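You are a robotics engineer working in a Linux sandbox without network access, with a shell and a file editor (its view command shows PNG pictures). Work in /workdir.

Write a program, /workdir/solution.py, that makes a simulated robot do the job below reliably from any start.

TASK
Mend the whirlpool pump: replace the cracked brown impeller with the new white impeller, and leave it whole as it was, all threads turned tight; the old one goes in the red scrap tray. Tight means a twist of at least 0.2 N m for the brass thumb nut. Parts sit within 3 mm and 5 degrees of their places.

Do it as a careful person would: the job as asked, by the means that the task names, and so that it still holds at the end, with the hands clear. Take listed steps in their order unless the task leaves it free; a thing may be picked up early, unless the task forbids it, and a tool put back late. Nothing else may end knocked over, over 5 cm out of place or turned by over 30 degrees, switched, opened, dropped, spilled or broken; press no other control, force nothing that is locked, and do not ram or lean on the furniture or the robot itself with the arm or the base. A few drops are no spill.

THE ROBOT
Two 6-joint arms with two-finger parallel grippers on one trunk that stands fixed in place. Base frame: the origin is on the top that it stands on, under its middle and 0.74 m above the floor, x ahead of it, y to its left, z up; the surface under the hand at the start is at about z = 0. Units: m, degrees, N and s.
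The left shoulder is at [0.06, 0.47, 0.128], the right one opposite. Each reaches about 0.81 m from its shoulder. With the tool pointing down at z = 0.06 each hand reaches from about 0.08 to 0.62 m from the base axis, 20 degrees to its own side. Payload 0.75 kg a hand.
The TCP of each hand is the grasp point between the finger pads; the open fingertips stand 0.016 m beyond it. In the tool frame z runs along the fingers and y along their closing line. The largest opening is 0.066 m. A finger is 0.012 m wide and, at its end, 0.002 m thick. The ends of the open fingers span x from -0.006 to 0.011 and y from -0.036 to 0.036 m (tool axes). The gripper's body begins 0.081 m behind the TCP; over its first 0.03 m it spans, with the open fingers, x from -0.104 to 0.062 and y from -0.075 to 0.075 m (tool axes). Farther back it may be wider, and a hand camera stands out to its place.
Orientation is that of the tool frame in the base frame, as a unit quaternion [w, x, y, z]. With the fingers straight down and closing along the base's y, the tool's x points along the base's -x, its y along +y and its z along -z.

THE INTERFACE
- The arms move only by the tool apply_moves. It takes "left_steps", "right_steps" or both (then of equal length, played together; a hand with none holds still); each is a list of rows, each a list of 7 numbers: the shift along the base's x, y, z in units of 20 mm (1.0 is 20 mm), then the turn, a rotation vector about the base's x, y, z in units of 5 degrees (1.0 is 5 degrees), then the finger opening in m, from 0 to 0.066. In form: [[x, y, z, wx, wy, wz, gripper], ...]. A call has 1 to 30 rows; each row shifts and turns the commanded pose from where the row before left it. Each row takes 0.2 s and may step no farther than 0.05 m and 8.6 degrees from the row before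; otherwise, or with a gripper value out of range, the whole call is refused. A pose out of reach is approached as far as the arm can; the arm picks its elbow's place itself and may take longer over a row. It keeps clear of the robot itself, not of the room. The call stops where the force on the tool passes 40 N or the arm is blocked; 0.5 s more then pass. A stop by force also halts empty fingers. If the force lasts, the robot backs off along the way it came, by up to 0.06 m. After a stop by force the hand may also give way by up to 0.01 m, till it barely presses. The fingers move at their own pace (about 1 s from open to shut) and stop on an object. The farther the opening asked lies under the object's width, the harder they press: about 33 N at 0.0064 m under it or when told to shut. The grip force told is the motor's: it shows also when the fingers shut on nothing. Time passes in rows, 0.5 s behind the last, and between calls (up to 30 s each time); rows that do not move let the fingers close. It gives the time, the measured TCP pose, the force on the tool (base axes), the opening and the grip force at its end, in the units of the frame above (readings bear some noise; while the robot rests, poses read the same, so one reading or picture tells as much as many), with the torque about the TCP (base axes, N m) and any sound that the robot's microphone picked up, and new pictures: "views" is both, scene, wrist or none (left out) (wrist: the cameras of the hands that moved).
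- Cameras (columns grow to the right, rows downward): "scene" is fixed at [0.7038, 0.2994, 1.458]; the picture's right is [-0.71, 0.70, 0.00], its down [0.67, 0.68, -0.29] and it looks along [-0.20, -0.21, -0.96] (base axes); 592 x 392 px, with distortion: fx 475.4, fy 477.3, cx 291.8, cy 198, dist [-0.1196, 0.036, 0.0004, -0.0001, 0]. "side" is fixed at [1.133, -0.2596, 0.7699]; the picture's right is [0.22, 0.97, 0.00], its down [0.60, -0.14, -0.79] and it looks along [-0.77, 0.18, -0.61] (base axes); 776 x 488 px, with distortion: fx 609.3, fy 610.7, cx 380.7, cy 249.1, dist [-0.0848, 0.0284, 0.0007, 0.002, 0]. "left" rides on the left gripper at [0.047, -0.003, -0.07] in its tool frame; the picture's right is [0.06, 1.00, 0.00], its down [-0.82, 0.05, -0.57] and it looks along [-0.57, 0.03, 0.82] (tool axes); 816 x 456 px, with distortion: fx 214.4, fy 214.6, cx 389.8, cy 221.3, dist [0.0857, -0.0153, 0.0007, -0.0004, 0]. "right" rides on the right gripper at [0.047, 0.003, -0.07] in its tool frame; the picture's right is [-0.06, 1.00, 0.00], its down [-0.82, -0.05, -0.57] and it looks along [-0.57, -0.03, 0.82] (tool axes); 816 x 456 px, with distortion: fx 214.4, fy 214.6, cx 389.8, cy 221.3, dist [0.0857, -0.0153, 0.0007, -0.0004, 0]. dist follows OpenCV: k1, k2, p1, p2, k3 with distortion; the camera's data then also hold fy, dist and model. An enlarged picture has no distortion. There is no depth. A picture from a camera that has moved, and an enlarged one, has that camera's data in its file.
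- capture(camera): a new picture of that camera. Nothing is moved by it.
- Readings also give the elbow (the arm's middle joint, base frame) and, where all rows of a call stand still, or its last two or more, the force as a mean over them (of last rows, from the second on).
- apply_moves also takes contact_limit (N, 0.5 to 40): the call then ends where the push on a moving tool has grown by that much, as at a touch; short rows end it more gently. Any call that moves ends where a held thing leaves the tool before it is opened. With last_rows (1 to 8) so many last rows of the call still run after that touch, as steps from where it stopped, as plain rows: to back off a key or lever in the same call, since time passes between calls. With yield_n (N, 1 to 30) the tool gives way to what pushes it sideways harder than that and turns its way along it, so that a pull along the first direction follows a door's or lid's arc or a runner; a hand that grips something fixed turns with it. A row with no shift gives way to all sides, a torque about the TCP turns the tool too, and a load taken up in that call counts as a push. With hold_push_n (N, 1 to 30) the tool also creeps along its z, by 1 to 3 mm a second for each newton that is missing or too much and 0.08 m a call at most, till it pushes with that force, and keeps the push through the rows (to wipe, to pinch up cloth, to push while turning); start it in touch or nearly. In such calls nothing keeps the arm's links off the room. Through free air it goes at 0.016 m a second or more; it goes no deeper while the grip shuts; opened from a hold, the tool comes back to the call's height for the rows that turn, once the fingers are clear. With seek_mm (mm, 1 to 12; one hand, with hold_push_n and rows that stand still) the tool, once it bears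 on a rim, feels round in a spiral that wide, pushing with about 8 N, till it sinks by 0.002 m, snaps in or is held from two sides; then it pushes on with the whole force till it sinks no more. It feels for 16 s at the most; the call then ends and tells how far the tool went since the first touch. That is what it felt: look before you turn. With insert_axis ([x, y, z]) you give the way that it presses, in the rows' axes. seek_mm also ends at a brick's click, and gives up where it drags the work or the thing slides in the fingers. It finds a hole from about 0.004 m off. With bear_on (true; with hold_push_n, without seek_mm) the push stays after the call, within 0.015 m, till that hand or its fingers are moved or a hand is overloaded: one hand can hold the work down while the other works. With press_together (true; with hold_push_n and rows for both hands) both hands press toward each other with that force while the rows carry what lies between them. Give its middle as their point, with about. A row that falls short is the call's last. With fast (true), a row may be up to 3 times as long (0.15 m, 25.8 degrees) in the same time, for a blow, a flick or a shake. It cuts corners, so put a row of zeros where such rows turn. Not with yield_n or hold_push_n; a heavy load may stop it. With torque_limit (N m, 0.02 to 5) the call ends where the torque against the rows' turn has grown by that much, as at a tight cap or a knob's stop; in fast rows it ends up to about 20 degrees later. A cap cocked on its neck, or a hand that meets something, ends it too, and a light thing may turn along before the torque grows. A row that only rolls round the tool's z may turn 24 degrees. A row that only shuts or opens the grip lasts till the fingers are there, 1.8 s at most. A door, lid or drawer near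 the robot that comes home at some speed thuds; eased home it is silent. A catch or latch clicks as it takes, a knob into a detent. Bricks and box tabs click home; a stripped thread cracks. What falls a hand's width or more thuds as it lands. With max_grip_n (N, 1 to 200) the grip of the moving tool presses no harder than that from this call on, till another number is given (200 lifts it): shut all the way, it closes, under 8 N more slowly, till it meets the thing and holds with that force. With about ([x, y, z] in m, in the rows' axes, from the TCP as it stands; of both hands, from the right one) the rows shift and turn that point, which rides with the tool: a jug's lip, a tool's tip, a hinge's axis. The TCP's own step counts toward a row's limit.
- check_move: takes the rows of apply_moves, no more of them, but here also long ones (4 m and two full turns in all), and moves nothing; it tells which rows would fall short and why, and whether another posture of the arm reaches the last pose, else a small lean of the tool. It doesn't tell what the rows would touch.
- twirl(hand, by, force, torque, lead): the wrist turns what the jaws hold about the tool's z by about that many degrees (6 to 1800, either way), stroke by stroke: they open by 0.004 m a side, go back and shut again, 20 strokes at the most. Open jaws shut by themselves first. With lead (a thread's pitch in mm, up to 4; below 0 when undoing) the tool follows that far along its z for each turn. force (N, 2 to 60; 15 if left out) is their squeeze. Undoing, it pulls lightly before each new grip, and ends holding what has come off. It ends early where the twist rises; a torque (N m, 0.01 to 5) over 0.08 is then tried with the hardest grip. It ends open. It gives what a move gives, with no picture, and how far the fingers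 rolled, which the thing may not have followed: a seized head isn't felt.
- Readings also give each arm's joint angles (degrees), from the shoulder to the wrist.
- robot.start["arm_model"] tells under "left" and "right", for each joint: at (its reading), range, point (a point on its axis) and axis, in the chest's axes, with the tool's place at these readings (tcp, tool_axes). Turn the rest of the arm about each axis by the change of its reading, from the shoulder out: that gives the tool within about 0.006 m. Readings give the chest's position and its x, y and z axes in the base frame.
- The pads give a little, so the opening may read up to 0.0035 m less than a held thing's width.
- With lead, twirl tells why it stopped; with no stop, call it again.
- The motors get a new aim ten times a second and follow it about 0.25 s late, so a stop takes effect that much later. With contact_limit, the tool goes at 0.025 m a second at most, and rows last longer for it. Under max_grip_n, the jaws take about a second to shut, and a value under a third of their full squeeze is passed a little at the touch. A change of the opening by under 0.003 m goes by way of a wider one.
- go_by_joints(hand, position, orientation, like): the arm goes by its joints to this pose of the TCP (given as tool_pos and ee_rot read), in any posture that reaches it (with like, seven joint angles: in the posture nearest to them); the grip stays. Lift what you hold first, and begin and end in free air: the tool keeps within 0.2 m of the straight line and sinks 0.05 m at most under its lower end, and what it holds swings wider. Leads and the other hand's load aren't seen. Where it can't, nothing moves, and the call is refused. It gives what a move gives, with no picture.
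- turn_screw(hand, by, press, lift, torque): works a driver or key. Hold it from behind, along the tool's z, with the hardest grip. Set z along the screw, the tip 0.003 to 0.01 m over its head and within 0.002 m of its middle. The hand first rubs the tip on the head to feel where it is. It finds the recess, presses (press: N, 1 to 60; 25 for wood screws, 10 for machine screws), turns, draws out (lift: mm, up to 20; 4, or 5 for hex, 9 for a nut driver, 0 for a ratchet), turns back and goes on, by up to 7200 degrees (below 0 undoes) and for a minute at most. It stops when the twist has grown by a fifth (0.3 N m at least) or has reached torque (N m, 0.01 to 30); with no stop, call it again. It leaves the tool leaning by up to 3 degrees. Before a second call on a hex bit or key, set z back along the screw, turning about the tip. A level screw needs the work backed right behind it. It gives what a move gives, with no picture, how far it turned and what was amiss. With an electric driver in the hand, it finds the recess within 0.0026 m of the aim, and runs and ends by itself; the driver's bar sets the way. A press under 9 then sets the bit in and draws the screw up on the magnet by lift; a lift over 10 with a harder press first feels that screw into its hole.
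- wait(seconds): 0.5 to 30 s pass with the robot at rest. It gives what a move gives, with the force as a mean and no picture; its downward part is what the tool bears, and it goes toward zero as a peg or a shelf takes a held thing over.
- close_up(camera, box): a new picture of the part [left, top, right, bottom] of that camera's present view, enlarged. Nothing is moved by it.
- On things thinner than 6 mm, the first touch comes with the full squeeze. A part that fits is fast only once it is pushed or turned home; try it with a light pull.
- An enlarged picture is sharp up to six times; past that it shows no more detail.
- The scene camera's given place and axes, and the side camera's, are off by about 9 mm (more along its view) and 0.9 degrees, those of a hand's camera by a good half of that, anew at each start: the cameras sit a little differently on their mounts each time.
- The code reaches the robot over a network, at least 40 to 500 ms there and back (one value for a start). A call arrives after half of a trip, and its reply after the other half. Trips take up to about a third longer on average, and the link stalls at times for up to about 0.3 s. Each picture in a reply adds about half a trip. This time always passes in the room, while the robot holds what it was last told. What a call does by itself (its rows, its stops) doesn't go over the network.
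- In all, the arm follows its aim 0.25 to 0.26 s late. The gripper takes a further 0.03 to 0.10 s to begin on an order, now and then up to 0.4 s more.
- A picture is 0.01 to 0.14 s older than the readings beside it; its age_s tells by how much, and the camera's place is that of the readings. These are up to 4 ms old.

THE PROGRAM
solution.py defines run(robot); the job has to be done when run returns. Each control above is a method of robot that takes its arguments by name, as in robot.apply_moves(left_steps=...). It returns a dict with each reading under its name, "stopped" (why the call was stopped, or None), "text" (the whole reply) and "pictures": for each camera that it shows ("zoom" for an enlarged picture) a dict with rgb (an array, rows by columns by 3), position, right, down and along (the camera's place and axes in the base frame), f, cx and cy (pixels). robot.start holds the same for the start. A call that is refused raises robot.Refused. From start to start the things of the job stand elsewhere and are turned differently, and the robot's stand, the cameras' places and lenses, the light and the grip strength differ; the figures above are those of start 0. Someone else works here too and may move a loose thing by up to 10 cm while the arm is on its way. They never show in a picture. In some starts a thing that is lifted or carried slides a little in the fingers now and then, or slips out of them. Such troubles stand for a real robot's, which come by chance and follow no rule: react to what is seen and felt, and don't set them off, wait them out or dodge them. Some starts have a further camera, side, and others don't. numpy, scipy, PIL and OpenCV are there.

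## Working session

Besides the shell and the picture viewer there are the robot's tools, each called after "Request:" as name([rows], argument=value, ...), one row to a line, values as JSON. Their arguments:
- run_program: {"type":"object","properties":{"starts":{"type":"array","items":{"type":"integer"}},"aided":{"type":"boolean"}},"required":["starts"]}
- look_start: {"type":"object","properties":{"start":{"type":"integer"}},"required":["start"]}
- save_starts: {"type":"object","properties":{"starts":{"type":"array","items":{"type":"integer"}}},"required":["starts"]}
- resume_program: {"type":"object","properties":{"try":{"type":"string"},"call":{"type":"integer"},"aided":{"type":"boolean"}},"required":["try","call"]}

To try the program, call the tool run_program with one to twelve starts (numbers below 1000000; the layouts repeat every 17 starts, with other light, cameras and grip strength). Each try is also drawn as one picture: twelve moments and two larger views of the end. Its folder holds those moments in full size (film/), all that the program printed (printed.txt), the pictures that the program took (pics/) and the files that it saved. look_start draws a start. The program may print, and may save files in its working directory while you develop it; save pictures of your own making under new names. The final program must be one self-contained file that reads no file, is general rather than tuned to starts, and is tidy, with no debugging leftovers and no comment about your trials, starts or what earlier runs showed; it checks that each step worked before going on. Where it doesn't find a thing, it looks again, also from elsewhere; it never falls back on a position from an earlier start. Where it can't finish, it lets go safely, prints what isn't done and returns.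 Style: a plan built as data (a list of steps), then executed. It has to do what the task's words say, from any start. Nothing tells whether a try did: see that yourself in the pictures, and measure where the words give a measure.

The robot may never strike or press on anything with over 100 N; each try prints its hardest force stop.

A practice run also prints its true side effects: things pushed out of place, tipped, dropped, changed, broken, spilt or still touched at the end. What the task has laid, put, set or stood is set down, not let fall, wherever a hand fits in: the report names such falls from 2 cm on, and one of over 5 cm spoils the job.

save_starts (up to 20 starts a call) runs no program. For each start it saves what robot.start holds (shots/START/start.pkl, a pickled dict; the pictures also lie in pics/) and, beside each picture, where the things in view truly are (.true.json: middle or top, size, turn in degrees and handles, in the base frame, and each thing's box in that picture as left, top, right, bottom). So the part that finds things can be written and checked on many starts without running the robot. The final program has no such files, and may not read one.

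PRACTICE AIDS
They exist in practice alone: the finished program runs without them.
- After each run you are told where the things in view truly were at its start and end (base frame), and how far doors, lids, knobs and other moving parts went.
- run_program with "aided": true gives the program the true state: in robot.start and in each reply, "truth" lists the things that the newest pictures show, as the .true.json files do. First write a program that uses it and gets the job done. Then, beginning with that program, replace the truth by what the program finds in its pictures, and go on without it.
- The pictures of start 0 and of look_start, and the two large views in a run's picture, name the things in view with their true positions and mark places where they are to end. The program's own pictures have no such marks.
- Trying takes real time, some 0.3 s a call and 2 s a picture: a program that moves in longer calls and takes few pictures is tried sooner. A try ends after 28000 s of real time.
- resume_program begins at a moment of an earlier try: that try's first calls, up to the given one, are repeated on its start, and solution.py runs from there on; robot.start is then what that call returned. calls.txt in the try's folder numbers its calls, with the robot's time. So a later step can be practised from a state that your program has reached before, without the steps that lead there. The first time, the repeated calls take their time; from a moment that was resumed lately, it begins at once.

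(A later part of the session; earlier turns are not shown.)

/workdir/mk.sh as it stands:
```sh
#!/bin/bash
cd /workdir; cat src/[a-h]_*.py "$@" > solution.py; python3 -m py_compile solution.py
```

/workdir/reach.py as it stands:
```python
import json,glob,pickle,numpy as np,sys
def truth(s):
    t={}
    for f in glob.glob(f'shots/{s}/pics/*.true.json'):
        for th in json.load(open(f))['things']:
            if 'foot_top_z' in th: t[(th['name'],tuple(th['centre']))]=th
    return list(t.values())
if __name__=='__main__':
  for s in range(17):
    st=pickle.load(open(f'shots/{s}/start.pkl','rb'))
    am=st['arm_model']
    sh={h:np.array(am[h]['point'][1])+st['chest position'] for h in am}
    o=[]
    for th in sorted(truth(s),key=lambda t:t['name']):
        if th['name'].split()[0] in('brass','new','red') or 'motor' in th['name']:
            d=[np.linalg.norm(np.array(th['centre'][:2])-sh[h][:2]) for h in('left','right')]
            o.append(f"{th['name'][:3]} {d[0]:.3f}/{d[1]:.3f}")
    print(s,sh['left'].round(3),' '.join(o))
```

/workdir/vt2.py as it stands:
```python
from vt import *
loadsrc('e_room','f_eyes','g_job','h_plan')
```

```bash
cd /workdir && export OMP_NUM_THREADS=1 && cat vt.py | head -20; ./mk.sh; (timeout 500 python3 fake.py 0 14 6 > /tmp/f1.txt 2>&1 &) ; timeout 500 python3 fake.py 5 12 3 > /tmp/f2.txt 2>&1; sleep 5; cat /tmp/f1.txt /tmp/f2.txt
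```

```text
# offline helpers
import pickle,glob,json,sys
exec(open('/workdir/src/a_geom.py').read()); exec(open('/workdir/src/b_fit.py').read())
np.set_printoptions(precision=3,suppress=True,linewidth=200)
def draw(view,shape,at,screens=(),scale=1,img=None):
    rows=outline(shape,inverse(at)[:3,3])
    px,nm,seen=trace(view,rows,at)
    if img is None:
        img=view.rgb.copy(); img[view.hidden>0]=img[view.hidden>0]//2+np.array([0,0,90],np.uint8)
        img=cv2.resize(img,None,fx=scale,fy=scale,interpolation=cv2.INTER_CUBIC)
    if seen.sum()<1: return img
    g,w=match_edges(view,px[seen],nm[seen],rows[seen,9],1.0)
    for p,gg,ww in zip(px[seen],g,w):
        c=(0,255,0) if (ww>0.17 and abs(gg)<1) else (255,0,255)
        cv2.circle(img,tuple((((p+0.5)*scale-0.5)*16).round().astype(int)),16,c,-1,cv2.LINE_AA,4)
    return img
def save(imgs,cols=2,out='/workdir/pics/a.png',scale=1):
    h=max(i.shape[0] for i in imgs);w=max(i.shape[1] for i in imgs);rows=(len(imgs)+cols-1)//cols
    M=np.zeros((h*rows,w*cols,3),np.uint8)
    for k,i in enumerate(imgs):
0 1456s calls 457 pics 253 cpu 80 Tr0/320 Gfir:r0,0 P(0.15,-0.15) Tl0/320 Gsec:l0,0 P(0.27,0.27) Tr20/125 Gthi:r10,0 P(0.03,-0.15) Gcov:l0,0 P(-0.15,0.15) Gbro:l0,0 P(0.10,0.16) Gwhi:r40,0 Gcov:l0,0 Gfir:r0,0 Tr0/320 Gsec:l0,0 Tl0/320 Gthi:r10,0 Tr20/125 []
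14 1043s calls 374 pics 231 cpu 76 Tr0/320 Gfir:r0,0 P(0.00,-0.27) Tr0/320 Gsec:r0,0 P(-0.06,-0.18) Tr0/320 Gthi:r0,0 P(0.39,-0.15) Gcov:r20,-15 P(0.15,0.15) Gbro:r10,0 P(0.38,0.04) Gwhi:l50,-15 Gcov:r20,0 Gfir:r0,0 Tr0/320 Gsec:r0,0 Tr0/320 Gthi:r0,0 Tr0/320 []
6 1031s calls 373 pics 223 cpu 85 Tr0/320 Gfir:r0,0 P(-0.09,-0.21) Tr0/240 Gsec:r0,0 P(-0.09,-0.33) Tr0/320 Gthi:r0,0 P(-0.18,-0.27) Gcov:r20,0 gap0 P(-0.18,0.09) Gbro:r10,15 gap-3 gap-1 P(0.06,0.10) gap-3 Gwhi:r0,-15 Gcov:r20,0 Gfir:r0,0 Tr0/320 Gsec:r0,0 Tr0/240 gap3 Gthi:r0,0 Tr0/320 []
5 1481s calls 449 pics 265 cpu 84 Tl0/320 Gfir:l10,0 P(0.27,0.27) Tl0/320 Gsec:l0,0 P(0.18,-0.03) Tl30/100 Gthi:l30,0 P(0.15,-0.15) Gcov:l10,0 P(-0.18,0.18) Gbro:l0,0 P(0.05,0.23) Gnone Gwhi:r20,-15 P(0.00,-0.18) Gwhi:r30,15 Gcov:l10,0 Gfir:l10,0 Tl0/320 Gsec:l0,0 Tl0/320 Gthi:l30,0 Tl30/100 []
12 1059s calls 374 pics 231 cpu 85 Tl0/320 Gfir:l0,0 P(0.09,0.21) Tr0/320 Gsec:r0,0 P(0.42,-0.09) Tl0/320 Gthi:l0,0 P(0.39,0.06) Gcov:r0,0 P(0.45,-0.24) Gbro:r0,0 P(0.22,-0.24) Gwhi:l0,15 Gcov:r0,0 Gfir:l0,0 Tl0/320 Gsec:r0,0 Tr0/320 Gthi:l0,0 Tl0/320 []
3 1423s calls 452 pics 253 cpu 83 Tr0/320 Gfir:r0,0 P(0.12,-0.27) Tr0/320 Gsec:r0,0 P(0.03,-0.21) Tr10/125 Gthi:r10,0 P(-0.06,-0.15) Gcov:r0,0 P(-0.12,-0.27) Gbro:l10,0 P(0.07,0.16) Gwhi:r10,0 Gcov:r0,0 Gfir:r0,0 Tr0/320 Gsec:r0,0 Tr0/320 Gthi:r10,0 Tr10/125 []
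```

```bash
cd /workdir && ./mk.sh exp/dev.py
```

```text
(no output)
```

Request:
run_program(starts=[0,14,6,5], aided=true)

```text
start 0: the program ran to its end; ended at 1371 s after 612 calls; force stops 0; side effects: none; picture: runs/020_start0/film.png
truly, at the start (base frame, m): pump motor middle [0.295, 0.034, 0.081], turned 119.0 degrees; pump cover middle [0.295, 0.034, 0.167], turned 119.0 degrees; new white impeller middle [0.561, -0.096, 0.016], turned -178.0 degrees; brass thumb nut middle [0.227, -0.004, 0.16], turned 119.0 degrees; brass thumb nut middle [0.354, -0.017, 0.16], turned 119.0 degrees; brass thumb nut middle [0.283, 0.111, 0.16], turned 119.0 degrees; cracked brown impeller middle [0.295, 0.034, 0.155], turned 119.0 degrees; red scrap tray middle [0.098, 0.16, 0.015], turned 150.0 degrees; pump leaflet middle [0.378, -0.398, 0.133], turned 140.0 degrees; green spares tray middle [0.516, -0.248, 0.007], turned 135.0 degrees
truly, at the end (base frame, m): pump motor middle [0.295, 0.009, 0.081], turned 107.0 degrees; pump cover middle [-0.023, -0.213, 0.032], turned 154.0 degrees; new white impeller middle [0.295, 0.009, 0.155], turned -129.0 degrees; brass thumb nut middle [0.237, 0.296, 0.019], turned -166.0 degrees; brass thumb nut middle [0.121, -0.156, 0.019], turned 59.0 degrees; brass thumb nut middle [0.328, 0.238, 0.019], turned -163.0 degrees; cracked brown impeller middle [0.113, 0.166, 0.02], turned 98.0 degrees; scrap top [0.098, 0.16, 0.004], turned 150.0 degrees; pump leaflet middle [0.378, -0.398, 0.133], turned 140.0 degrees; yellow t-shirt middle [0.277, -0.644, 0.034]
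find the things on the table
look the pump over
map the table
unscrew the first nut and lay it aside
unscrew the second nut and lay it aside
unscrew the third nut and lay it aside
   (call 211, t 505.6)
  the fingers have no nut between them
   (call 248, t 589.4)
  the fingers have no nut between them
   (call 294, t 706.2)
  the fingers have no nut between them
lift the cover off and lay it aside
pull the brown impeller off and put it in the red tray
push the white impeller onto the shaft
put the cover back
   (call 525, t 1160.3)
  the pump is not where it was
   (call 530, t 1169.2)
  the pump can't be made out
   (call 538, t 1188.9)
  the pump is not where it was
   (call 543, t 1198.0)
  the pump can't be made out
   (call 546, t 1207.3)
  the pump is not where it was
   (call 551, t 1215.9)
  the pump can't be made out
   (call 564, t 1250.0)
  the pump is not where it was
   (call 569, t 1260.9)
  the pump can't be made out
   (call 577, t 1284.2)
  the pump is not where it was
   (call 582, t 1294.4)
  the pump can't be made out
   (call 592, t 1321.9)
  the pump is not where it was
   (call 597, t 1332.9)
  the pump can't be made out
Not done: put the cover back; screw the first nut on tight; screw the second nut on tight; screw the third nut on tight; take the hands away
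sim 1370.9 real 2817 cpu 241

start 14: the program ran to its end; ended at 998 s after 407 calls; force stops 0; side effects: none; picture: runs/020_start14/film.png
truly, at the start (base frame, m): pump motor middle [0.174, -0.099, 0.081], turned 126.0 degrees; pump cover middle [0.174, -0.099, 0.167], turned 126.0 degrees; new white impeller middle [0.561, -0.07, 0.016], turned 133.0 degrees; brass thumb nut middle [0.111, -0.145, 0.16], turned 126.0 degrees; brass thumb nut middle [0.238, -0.143, 0.16], turned 126.0 degrees; brass thumb nut middle [0.152, -0.024, 0.16], turned 126.0 degrees; cracked brown impeller middle [0.174, -0.099, 0.155], turned 126.0 degrees; scrap top [0.383, 0.039, 0.004], turned 138.0 degrees; pump leaflet middle [0.395, -0.424, 0.133], turned 140.0 degrees; red scrap tray middle [0.383, 0.039, 0.015], turned 138.0 degrees; green spares tray middle [0.511, -0.254, 0.007], turned 134.0 degrees
truly, at the end (base frame, m): pump motor middle [0.173, -0.099, 0.081], turned 127.0 degrees; pump cover middle [0.091, 0.151, 0.032], turned 149.0 degrees; new white impeller middle [0.561, -0.07, 0.016], turned 133.0 degrees; brass thumb nut middle [0.0, -0.269, 0.019], turned -168.0 degrees; brass thumb nut middle [-0.09, -0.209, 0.019], turned -144.0 degrees; brass thumb nut middle [0.387, -0.149, 0.019], turned 151.0 degrees; cracked brown impeller middle [0.378, 0.054, 0.02], turned 75.0 degrees; scrap top [0.384, 0.039, 0.004], turned 138.0 degrees; pump leaflet middle [0.395, -0.424, 0.133], turned 140.0 degrees; yellow t-shirt middle [0.277, -0.644, 0.034]; green spares tray middle [0.511, -0.254, 0.007], turned 134.0 degrees
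find the things on the table
look the pump over
map the table
unscrew the first nut and lay it aside
unscrew the second nut and lay it aside
unscrew the third nut and lay it aside
lift the cover off and lay it aside
pull the brown impeller off and put it in the red tray
   (call 304, t 646.8)
  there is no room to put the brown impeller down
push the white impeller onto the shaft
   (call 354, t 754.4)
  the white impeller is not where it should be
   (call 363, t 797.8)
  the white impeller is not where it should be
   (call 373, t 843.8)
  the white impeller is not where it should be
   (call 383, t 889.0)
  the white impeller is not where it should be
   (call 393, t 935.4)
  the white impeller is not where it should be
   (call 403, t 980.8)
  the white impeller is not where it should be
Not done: push the white impeller onto the shaft; put the cover back; screw the first nut on tight; screw the second nut on tight; screw the third nut on tight; take the hands away
sim 997.5 real 2062 cpu 189

start 6: the program ran to its end; ended at 186 s after 94 calls; force stops 0; side effects: none; picture: runs/020_start6/film.png
truly, at the start (base frame, m): pump motor middle [0.177, -0.076, 0.081], turned 140.0 degrees; pump cover middle [0.178, -0.076, 0.167], turned 140.0 degrees; new white impeller middle [0.424, -0.154, 0.016], turned 90.0 degrees; brass thumb nut middle [0.127, -0.136, 0.16], turned 140.0 degrees; brass thumb nut middle [0.251, -0.104, 0.16], turned 140.0 degrees; brass thumb nut middle [0.139, -0.009, 0.16], turned 140.0 degrees; cracked brown impeller middle [0.177, -0.076, 0.155], turned 140.0 degrees; scrap top [0.085, 0.121, 0.004], turned 130.0 degrees; pump leaflet middle [0.395, -0.428, 0.133], turned 130.0 degrees; green spares tray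 middle [0.523, -0.248, 0.007], turned 132.0 degrees
truly, at the end (base frame, m): pump motor middle [0.177, -0.076, 0.081], turned 140.0 degrees; pump cover middle [0.178, -0.076, 0.167], turned 140.0 degrees; new white impeller middle [0.424, -0.154, 0.016], turned 90.0 degrees; brass thumb nut middle [0.127, -0.136, 0.166], turned -171.0 degrees; brass thumb nut middle [0.251, -0.104, 0.16], turned 140.0 degrees; brass thumb nut middle [0.139, -0.009, 0.16], turned 140.0 degrees; cracked brown impeller middle [0.177, -0.076, 0.155], turned 140.0 degrees; scrap top [0.085, 0.121, 0.004], turned 130.0 degrees; pump leaflet middle [0.395, -0.428, 0.133], turned 130.0 degrees; yellow t-shirt middle [0.277, -0.644, 0.034]
find the things on the table
look the pump over
map the table
unscrew the first nut and lay it aside
   (call 78, t 156.5)
  the first nut slipped out of the fingers
   (call 83, t 164.4)
  no arm can take the first nut
   (call 85, t 168.7)
  no arm can take the first nut
   (call 87, t 171.3)
  no arm can take the first nut
   (call 89, t 173.9)
  no arm can take the first nut
   (call 91, t 176.6)
  no arm can take the first nut
Not done: unscrew the first nut and lay it aside; unscrew the second nut and lay it aside; unscrew the third nut and lay it aside; lift the cover off and lay it aside; pull the brown impeller off and put it in the red tray; push the white impeller onto the shaft; put the cover back; screw the first nut on tight; screw the second nut on tight; screw the third nut on tight; take the hands away
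sim 185.6 real 422 cpu 39

start 5: the program ran to its end; ended at 614 s after 306 calls; force stops 0; side effects: none; picture: runs/020_start5/film.png
truly, at the start (base frame, m): pump motor middle [0.379, 0.065, 0.081], turned 125.0 degrees; pump cover middle [0.38, 0.065, 0.167], turned 125.0 degrees; new white impeller middle [0.515, -0.139, 0.02], turned -85.0 degrees; brass thumb nut middle [0.315, 0.021, 0.16], turned 125.0 degrees; brass thumb nut middle [0.443, 0.02, 0.16], turned 125.0 degrees; brass thumb nut middle [0.36, 0.141, 0.16], turned 125.0 degrees; cracked brown impeller middle [0.379, 0.065, 0.155], turned 125.0 degrees; scrap top [0.049, 0.231, 0.004], turned 141.0 degrees; pump leaflet middle [0.403, -0.331, 0.133], turned 136.0 degrees; green spares tray middle [0.516, -0.177, 0.007], turned 135.0 degrees; red scrap tray middle [0.049, 0.231, 0.015], turned 141.0 degrees
truly, at the end (base frame, m): pump motor middle [0.313, -0.036, 0.081], turned -152.0 degrees; pump cover middle [0.313, -0.036, 0.167], turned -152.0 degrees; new white impeller middle [0.515, -0.139, 0.02], turned -85.0 degrees; brass thumb nut middle [0.298, 0.302, 0.019], turned 134.0 degrees; brass thumb nut middle [0.365, 0.022, 0.16], turned -24.0 degrees; brass thumb nut middle [0.18, -0.03, 0.019], turned 145.0 degrees; cracked brown impeller middle [0.313, -0.036, 0.155], turned -152.0 degrees; scrap top [0.049, 0.231, 0.004], turned 141.0 degrees; pump leaflet middle [0.41, -0.348, 0.133], turned 136.0 degrees; yellow t-shirt middle [0.277, -0.573, 0.034]
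find the things on the table
look the pump over
map the table
unscrew the first nut and lay it aside
   (call 58, t 145.6)
  the fingers have no nut between them
unscrew the second nut and lay it aside
unscrew the third nut and lay it aside
   (call 248, t 506.0)
  the pump is not where it was
   (call 292, t 581.2)
  the third nut is not in its place on the pump
   (call 297, t 592.9)
  no arm can take the third nut
   (call 299, t 598.4)
  no arm can take the third nut
   (call 301, t 601.3)
  no arm can take the third nut
   (call 303, t 604.3)
  no arm can take the third nut
Not done: unscrew the third nut and lay it aside; lift the cover off and lay it aside; pull the brown impeller off and put it in the red tray; push the white impeller onto the shaft; put the cover back; screw the first nut on tight; screw the second nut on tight; screw the third nut on tight; take the hands away
sim 613.8 real 1490 cpu 104
```

```bash
cd /workdir; awk '$1>=170 && $1<=300' runs/020_start0/log.txt | cut -c1-210 | head -230
```

```text
 170  402.6  TRUTH nut 328 238 19 y-163 t0 | impe 295 34 155 y119 t0
 171  402.6  #44 nut 0.84 [329.3 241.1 0.7] y120.4 ax(0.1,0.5)
 171  402.6 UNSCREW third nut
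 171  402.6  SET_ROUND third nut 1
 171  402.6   = stance (right 20 -7.914 117.1)
 172  411.2   >l 15 p[299.3 470.1 330.6] y-0 l14 lag[1.0 0.1 -1.2] [-0.7  1.1 -0.2] w45.0 F[0.1, -1.7, -7.0] T0.04 
 173  419.9   >r 30 p[-17.2 -249.7 125.3] y-251 l0 lag[-0.3 -1.9 8.3] [ 0.1  0.9 -0.4] w44.8 F[0.1, 0.9, 4.7] T-0.01 
 174  419.9   TRUTH tray 98 160 15 y150 t0
 175  419.9   = calibrate 0.9184
 176  430.8   >r 26 p[348.2 -15.2 224.8] y-8 l20 lag[-3.8 -0.4 -0.9] [-0.2  0.3  0.3] w44.8 F[-10.4, -22.2, -10.0] T0.00 
 177  430.8   TRUTH tray 516 -248 7 y135 t0 | leaf 378 -398 133 y140 t0
 177  430.8   #45 pump10 0.79 [290.7 38.4 136.7] y117.8 ax(1.5,-2.1)
 177  430.8   #46 nut 0.89 [348.9 -14.1 138.8] y-42.2 ax(1.1,-2.0)
 177  430.8   twist [-2.4  1.   0. ]
 177  430.8   = see_pump [-73.5 -27.0 5.6] y-160.0 ax(0.3,0.3)
 177  430.8   REHEARSE third nut 
 178  437.9    >r 7 p[345.0 -17.0 209.2] y-8 l20 lag[-3.4 -0.1 3.7] [ 0.5 -0.1  0.1] w44.8 F[1.7, 2.6, 6.0] T-0.01 
 179  440.3    >r 7 p[348.3 -16.4 204.4] y-8 l20 lag[-3.6 0.5 2.6] [ 0.6 -0.2  0.3] w44.8 F[1.7, 3.8, 5.7] T-0.02 
 180  440.3    TRUTH nut 353 -18 160 y119 t0
 181  440.3    #47 nut 0.85 [350.6 -16.7 139.9] y-42.2 ax(-0.4,0.2)
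 182  443.8    >r 5 p[350.7 -17.0 189.6] y23 l17 lag[-1.4 1.0 -12.2] [-1.1  1.2 -0.1] w44.8 F[10.9, 20.3, 5.7] T-0.02 
 183  443.8    TRUTH moto 295 34 81 y119 t0
 184  443.8    #48 nut 0.87 [350.7 -16.2 140.8] y-42.2 ax(0.1,-0.1)
 185  447.7    >r 5 p[352.7 -18.3 189.9] y54 l15 lag[-0.2 0.6 -11.9] [-1.1  1.7  0. ] w44.8 F[9.2, 15.0, 1.6] T0.03 
 187  447.7    #49 nut 0.84 [350.9 -15.9 142.6] y-42.2 ax(0.2,-0.2)
 188  451.6    >r 5 p[351.4 -22.1 200.5] y86 l15 lag[-2.6 -2.9 -1.3] [-0.7  1.4  0.3] w44.8 F[-11.9, -14.6, -6.7] T0.01 
 190  451.6    #50 nut 0.86 [350.9 -16.6 143.4] y-42.2 ax(0.1,0.2)
 191  455.5    >r 5 p[352.2 -21.3 200.1] y-243 l15 lag[-3.0 -2.4 -1.7] [-1.3  1.5 -0.1] w44.8 F[-14.0, -16.9, -7.9] T-0.04 
 193  455.5    #51 nut 0.89 [350.5 -16.9 143.4] y-42.2 ax(-0.1,0.6)
 194  462.4    >r 18 p[350.4 -19.7 200.8] y-7 l20 lag[-1.5 -2.8 -1.0] [0.1 0.1 0.6] w44.8 F[-8.2, -18.4, -8.6] T-0.01 
 196  462.4    #52 nut 0.87 [350.8 -17.1 139.3] y-42.2 ax(-0.2,-0.0)
 197  467.3   >r 7 p[348.1 -16.8 204.4] y-8 l20 lag[-3.8 0.3 1.6] [ 0.4 -0.   0.2] w44.8 F[-2.4, -3.7, 1.8] T-0.04 
 199  467.3   #53 nut 0.86 [350.5 -16.7 139.7] y-42.2 ax(-0.3,0.1)
 200  470.3   >r 3 p[348.9 -16.7 167.4] y-8 l20 lag[-3.0 0.4 -7.3] [-0.7  0.4  0.6] w44.8 F[7.5, 16.5, 4.8] T0.02 
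 202  470.3   #54 nut 0.89 [350.5 -16.8 140.8] y-42.2 ax(-0.5,-0.1)
 203  476.8  >r 19 p[349.8 -21.4 169.7] y-242 l19 lag[-5.0 -4.8 -12.8] [-2.6  2.   1.2] w23.3 F[-17.5, -21.1, -14.6] T0.10 
 205  485.1  >r 30 p[348.5 -16.4 165.9] y-7 l19 lag[-3.4 0.7 -8.8] [-0.7  0.7  0.7] w38.5 F[9.6, 17.9, 4.2] T0.01 
 206  485.1  TRUTH moto 295 31 81 y117 t0 | cove 295 31 167 y117 t0 | nut 352 -22 160 y-118 t0 | impe 295 31 155 y117 t0
 207  485.1  #55 nut 0.88 [348.7 -21.6 140.2] y-42.2 ax(-0.4,-0.0)
 207  485.1  = recentre 0.00733
 208  492.0  >r 19 p[347.0 -24.8 169.8] y-242 l19 lag[-6.1 -5.2 -15.7] [-3.1  2.3  0.6] w22.2 F[-17.6, -20.8, -16.0] T0.00 
 210  500.5  >r 30 p[346.3 -19.5 196.3] y-7 l21 lag[-3.9 0.6 18.6] [ 1.4 -1.2  1.1] w38.2 F[3.2, 8.8, 22.3] T0.07 
 211  505.6  >r 19 p[347.0 -19.3 200.6] y-243 l21 lag[-6.1 0.3 15.1] [0.6 1.2 0.1] w0.0 F[-10.9, -12.7, 8.1] T-0.03 
 211  505.6  !!TROUBLE the fingers have no nut between them
 211  505.6 RECOVER
 212  507.9  >r 1 p[348.5 -19.8 201.2] y-242 l21 lag[-4.6 -0.2 15.7] [0.7 1.  0.2] w45.3 F[4.0, 4.4, 1.5] T-0.01 
 213  509.9  >r 5 p[350.0 -20.8 228.9] y-242 l20 lag[-3.1 -1.2 -1.6] [-0.9  1.5  0.7] w45.3 F[-14.1, -15.1, -8.8] T0.05 
 213  509.9 UNSCREW third nut
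 213  509.9  SET_ROUND third nut 1
 213  509.9   = stance (right 10 -7.767 117.2)
 214  516.8   >r 21 p[343.6 -24.2 224.5] y-7 l10 lag[-2.8 -1.1 -0.6] [-0.1 -0.2  0.6] w45.3 F[-12.1, -20.5, -10.1] T0.01 
 215  516.8   TRUTH moto 296 25 81 y115 t0 | cove 297 25 167 y115 t0 | impe 561 -96 16 y-178 t0 | nut 237 296 19 y-166 t0 | nut 351 -30 161 y23 t0 | impe 296 25 155 y115 t0
 215  516.8   #56 pump10 0.65 [294.7 26.1 134.3] y114.2 ax(-0.0,0.1)
 215  516.8   #57 nut 0.83 [349.2 -29.5 141.1] y-45.8 ax(-0.5,-0.0)
 215  516.8   twist [-2.3  0.9  0. ]
 215  516.8   = see_pump [-73.0 -27.1 6.6] y-160.0 ax(0.1,0.4)
 215  516.8   REHEARSE third nut 
 216  524.1    >r 7 p[348.5 -29.5 206.1] y-8 l10 lag[-2.9 0.3 0.3] [ 0.4 -0.1 -0. ] w45.3 F[2.0, 3.9, 4.3] T-0.02 
 217  524.1    TRUTH nut 328 238 19 y-163 t0 | tray 98 160 15 y150 t0
 218  524.1    #58 nut 0.82 [349.1 -28.9 141.2] y-45.8 ax(-0.3,-0.2)
 219  527.5    >r 5 p[349.8 -28.5 194.1] y23 l7 lag[-1.8 1.8 -11.7] [-0.7  1.2  0.2] w45.3 F[11.2, 19.7, 6.1] T0.01 
 220  527.5    TRUTH tray 516 -248 7 y135 t0 | leaf 378 -398 133 y140 t0
 221  527.5    #59 nut 0.83 [348.9 -28.8 141.8] y-45.8 ax(-0.3,0.2)
 222  531.6    >r 5 p[349.7 -30.7 193.2] y54 l5 lag[-2.3 0.0 -12.6] [-1.2  1.7 -0.1] w45.3 F[0.6, 2.7, -3.9] T0.00 
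 224  531.6    #60 nut 0.86 [348.4 -28.6 142.4] y-45.8 ax(-0.1,0.2)
 225  535.5    >r 5 p[349.4 -31.7 204.3] y86 l6 lag[-3.2 -0.9 -1.5] [-0.6  1.5 -0.1] w45.3 F[-13.1, -17.6, -8.1] T-0.02 
 227  535.5    #61 nut 0.85 [348.7 -28.9 143.4] y-45.8 ax(0.0,0.4)
 228  539.5    >r 5 p[351.3 -31.6 204.6] y-243 l6 lag[-1.8 -1.0 -1.2] [-1.2  1.7 -0.2] w45.3 F[-14.4, -18.1, -9.8] T-0.02 
 230  539.5    #62 nut 0.87 [348.6 -29.1 143.5] y-45.8 ax(-0.1,0.5)
 231  546.2    >r 18 p[349.8 -31.8 204.5] y-8 l10 lag[-1.6 -2.0 -1.3] [0.1 0.3 0.4] w45.3 F[-6.1, -11.1, -4.3] T0.04 
 233  546.2    #63 nut 0.83 [348.5 -29.0 140.4] y-45.8 ax(-0.4,-0.1)
 234  550.8   >r 7 p[347.3 -28.6 208.2] y-7 l10 lag[-3.0 0.5 1.9] [ 0.7 -0.2  0.4] w45.3 F[-3.7, -6.8, -0.1] T-0.01 
 236  550.8   #64 nut 0.82 [348.9 -28.9 141.6] y-45.8 ax(-0.4,0.0)
 237  553.8   >r 3 p[348.1 -28.5 165.9] y-7 l9 lag[-2.2 0.6 -10.7] [-0.7  0.7  0.8] w45.3 F[12.5, 21.4, 5.4] T0.02 
 239  553.8   #65 nut 0.87 [349.3 -28.7 142.6] y-45.8 ax(-0.4,-0.1)
 240  560.6  >r 19 p[347.4 -32.5 167.4] y-243 l9 lag[-3.2 -3.5 -12.9] [-2.6  2.1  0.2] w22.0 F[-9.4, -11.5, -8.7] T-0.02 
 242  568.9  >r 30 p[347.3 -27.5 167.5] y-7 l9 lag[-3.0 1.6 -9.1] [-0.8  0.7  0.6] w37.9 F[10.4, 18.4, 5.3] T0.02 
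 243  568.9  TRUTH moto 295 23 81 y114 t0 | cove 296 23 167 y114 t0 | nut 350 -33 161 y152 t0 | impe 295 23 155 y114 t0
 244  568.9  #66 nut 0.89 [347.0 -32.1 142.0] y-45.8 ax(-0.4,0.3)
 244  568.9  = recentre 0.007561
 245  575.9  >r 19 p[341.2 -34.5 169.3] y-242 l9 lag[-8.3 -2.6 -14.0] [-2.9  2.7  0.8] w22.5 F[-17.8, -21.4, -17.3] T-0.01 
 247  584.2  >r 30 p[345.8 -31.2 197.5] y-7 l11 lag[-3.4 0.9 17.9] [ 1.7 -0.9  0.6] w38.6 F[5.0, 10.0, 21.5] T-0.01 
 248  589.4  >r 19 p[339.6 -28.9 199.3] y-242 l11 lag[-9.9 3.0 16.0] [0.8 1.  0.6] w0.0 F[-10.9, -10.9, 9.0] T-0.04 
 248  589.4  !!TROUBLE the fingers have no nut between them
 248  589.4 RECOVER
 249  591.7  >r 1 p[340.8 -28.5 200.4] y-242 l11 lag[-8.7 3.4 17.1] [1.  0.7 0.6] w45.1 F[0.6, 0.2, -0.1] T0.05 
 250  593.8  >r 5 p[346.0 -33.1 227.0] y-242 l10 lag[-3.5 -1.2 -1.3] [-1.   1.5  0.8] w45.1 F[-13.7, -16.7, -8.9] T-0.03 
 250  593.8 UNSCREW third nut
 250  593.8  SET_ROUND third nut 1
 250  593.8   = stance (right 10 -8.228 116.8)
 251  601.2   >r 21 p[343.8 -34.2 226.6] y-8 l10 lag[-1.8 -2.4 -0.3] [-0.2  0.2  0.6] w45.1 F[-10.9, -19.8, -10.6] T0.04 
 252  601.2   TRUTH moto 295 18 81 y112 t0 | cove 296 18 167 y111 t0 | nut 346 -40 162 y-48 t0 | impe 295 18 155 y112 t0
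 252  601.2   #67 pump10 0.65 [294.2 20.2 133.4] y109.8 ax(-0.5,0.3)
 252  601.2   #68 nut 0.84 [343.8 -39.1 142.2] y-50.2 ax(-0.6,-0.1)
 252  601.2   twist [-1.7  0.9  0. ]
 252  601.2   = see_pump [-72.7 -26.6 8.1] y-160.0 ax(-0.4,0.2)
 252  601.2   REHEARSE third nut 
 253  608.5    >r 7 p[341.0 -38.9 212.0] y-8 l10 lag[-4.2 0.6 4.6] [ 0.5 -0.1  0.2] w45.1 F[1.8, 3.7, 6.2] T0.00 
 254  610.9    >r 7 p[342.7 -40.2 208.7] y-8 l10 lag[-3.7 -0.6 4.2] [0.7 0.1 0.1] w45.1 F[2.1, 3.9, 6.1] T0.00 
 255  610.9    TRUTH impe 561 -96 16 y-178 t0 | nut 237 296 19 y-166 t0
 256  610.9    #69 nut 0.83 [343.5 -38.9 142.1] y-50.2 ax(0.1,-0.2)
 257  614.6    >r 5 p[344.5 -38.7 194.2] y23 l8 lag[-2.0 1.4 -10.3] [-0.8  1.2  0.3] w45.1 F[4.5, 8.2, -1.1] T0.01 
 259  614.6    #70 nut 0.83 [343.5 -37.8 142.3] y-50.2 ax(0.2,-0.1)
 260  618.9    >r 5 p[345.2 -39.0 194.0] y54 l6 lag[-1.7 1.6 -10.5] [-1.   1.7  0.1] w45.1 F[9.7, 12.7, 1.8] T-0.05 
 262  618.9    #71 nut 0.84 [343.4 -37.7 143.7] y-50.2 ax(0.3,-0.3)
 263  623.0    >r 5 p[344.0 -42.1 204.8] y85 l6 lag[-3.5 -1.4 0.3] [-0.7  1.4  0.2] w45.1 F[-11.5, -14.8, -7.2] T-0.02 
 265  623.0    #72 nut 0.87 [343.3 -38.4 144.1] y-50.2 ax(0.4,0.1)
 266  627.0    >r 5 p[345.0 -42.0 204.5] y-243 l6 lag[-3.0 -1.5 0.0] [-1.3  1.6  0.3] w45.1 F[-13.1, -17.3, -7.7] T-0.05 
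 268  627.0    #73 nut 0.84 [343.3 -38.6 143.6] y-50.2 ax(0.2,0.3)
 269  633.6    >r 18 p[344.3 -42.7 204.3] y-8 l10 lag[-2.1 -3.1 -0.2] [0.  0.3 0.7] w45.1 F[-9.7, -17.5, -7.9] T-0.01 
 271  633.6    #74 nut 0.83 [343.3 -38.8 141.9] y-50.2 ax(0.2,-0.2)
 272  638.2   >r 7 p[342.4 -38.6 209.7] y-8 l10 lag[-3.7 -0.0 5.3] [ 0.6 -0.   0.2] w45.1 F[2.4, 2.5, 6.3] T0.00 
 274  638.2   #75 nut 0.84 [343.5 -38.7 142.5] y-50.2 ax(-0.0,-0.2)
 275  641.4   >r 4 p[343.2 -38.0 169.9] y-8 l10 lag[-2.9 0.6 -4.2] [-0.4  0.5  0.6] w45.1 F[8.0, 14.1, 5.4] T0.03 
 277  641.4   #76 nut 0.87 [343.7 -38.9 142.3] y-50.2 ax(-0.1,-0.3)
 278  648.0  >r 19 p[342.0 -40.6 172.4] y-243 l10 lag[-5.2 -2.2 -7.4] [-2.1  1.8  0.7] w22.9 F[-13.2, -15.6, -11.4] T0.02 
 280  656.4  >r 30 p[342.9 -38.7 172.3] y-8 l10 lag[-3.2 -0.1 -1.8] [-0.2  0.4  0.6] w38.0 F[5.8, 9.3, 5.4] T0.03 
 281  656.4  TRUTH moto 294 16 81 y111 t0 | cove 295 16 167 y110 t0 | nut 345 -43 162 y77 t0 | impe 294 16 155 y111 t0
 282  656.4  #77 nut 0.84 [342.2 -41.4 143.1] y-50.2 ax(0.1,-0.2)
 282  656.4  = recentre 0.009039
 283  663.5  >r 19 p[339.9 -42.9 173.6] y-243 l10 lag[-6.0 -2.7 -9.2] [-2.3  1.9  0.6] w24.1 F[-12.8, -15.0, -13.8] T0.01 
 285  672.0  >r 30 p[341.7 -40.2 173.7] y-8 l10 lag[-3.1 0.1 -3.4] [-0.4  0.5  0.6] w38.2 F[7.3, 12.7, 5.3] T0.04 
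 286  677.2  >r 19 p[338.2 -41.6 174.9] y-242 l10 lag[-7.7 -1.4 -7.9] [-2.   1.9  1.3] w24.1 F[-14.6, -17.8, -13.2] T0.04 
 288  685.5  >r 30 p[342.5 -41.0 173.2] y-8 l10 lag[-2.3 -0.7 -3.9] [-0.4  0.5  0.6] w38.1 F[7.5, 13.3, 5.1] T0.04 
 289  690.7  >r 19 p[338.6 -43.6 174.1] y-243 l9 lag[-7.3 -3.4 -8.7] [-2.7  2.2  0.7] w22.8 F[-16.8, -19.1, -15.4] T0.06 
 291  699.1  >r 30 p[341.8 -41.7 197.9] y-8 l11 lag[-3.0 -1.4 20.8] [ 1.6 -1.1  0.8] w38.5 F[2.4, 5.1, 23.1] T0.03 
 292  699.1  TRUTH moto 295 12 81 y108 t0 | cove 296 11 167 y108 t0 | nut 344 -50 163 y121 t0 | nut 328 238 19 y-163 t0 | impe 295 12 155 y108 t0 | tray 516 -248 7 y135 t0 | leaf 378 -398 133 y140 t0 | tray 98 
 293  699.1  #78 nut 0.84 [340.8 -48.1 143.3] y-50.2 ax(0.3,-0.4)
 293  699.1  = recentre 0.009173
 294  706.2  >r 19 p[339.6 -44.6 200.2] y-243 l12 lag[-4.8 -1.4 20.4] [0.9 0.4 0.1] w0.0 F[-11.3, -13.9, 11.2] T-0.05 
 294  706.2  !!TROUBLE the fingers have no nut between them
 294  706.2 RECOVER
 295  708.8  >r 1 p[340.5 -44.7 202.3] y-243 l12 lag[-3.9 -1.5 22.5] [1.4 0.1 0.1] w44.7 F[-0.6, -0.2, 0.5] T-0.03 
 296  710.7  >r 5 p[341.3 -45.5 225.3] y-243 l11 lag[-3.1 -2.3 0.5] [-0.9  1.5  0.7] w44.7 F[-12.5, -15.6, -9.4] T0.03 
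 296  710.7 UNSCREW third nut
 296  710.7  SET_ROUND third nut 1
 296  710.7   = stance (right 0 -103.7 216.3)
 298  721.2   >r 34 p[337.1 -50.5 229.5] y-103 l2 lag[-3.9 -2.2 1.2] [-1.7 -0.   0.5] w44.7 F[-12.1, -18.4, -8.3] T0.03 
 299  721.2   TRUTH nut 344 -50 163 y-140 t0
 299  721.2   #79 pump10 0.65 [293.1 12.4 133.8] y107.2 ax(-0.2,0.1)
 299  721.2   #80 nut 0.86 [340.1 -49.3 144.3] y-52.8 ax(-0.2,0.2)
 299  721.2   twist [-1.5  1.   0. ]
 299  721.2   = see_pump [-72.9 -26.7 10.3] y-160.0 ax(0.1,-0.0)
 300  726.5   >r 7 p[340.6 -50.0 210.8] y-103 l1 lag[-3.2 -0.5 4.4] [-1.  -0.4  0.4] w44.7 F[2.5, 4.9, 5.4] T0.01 
```

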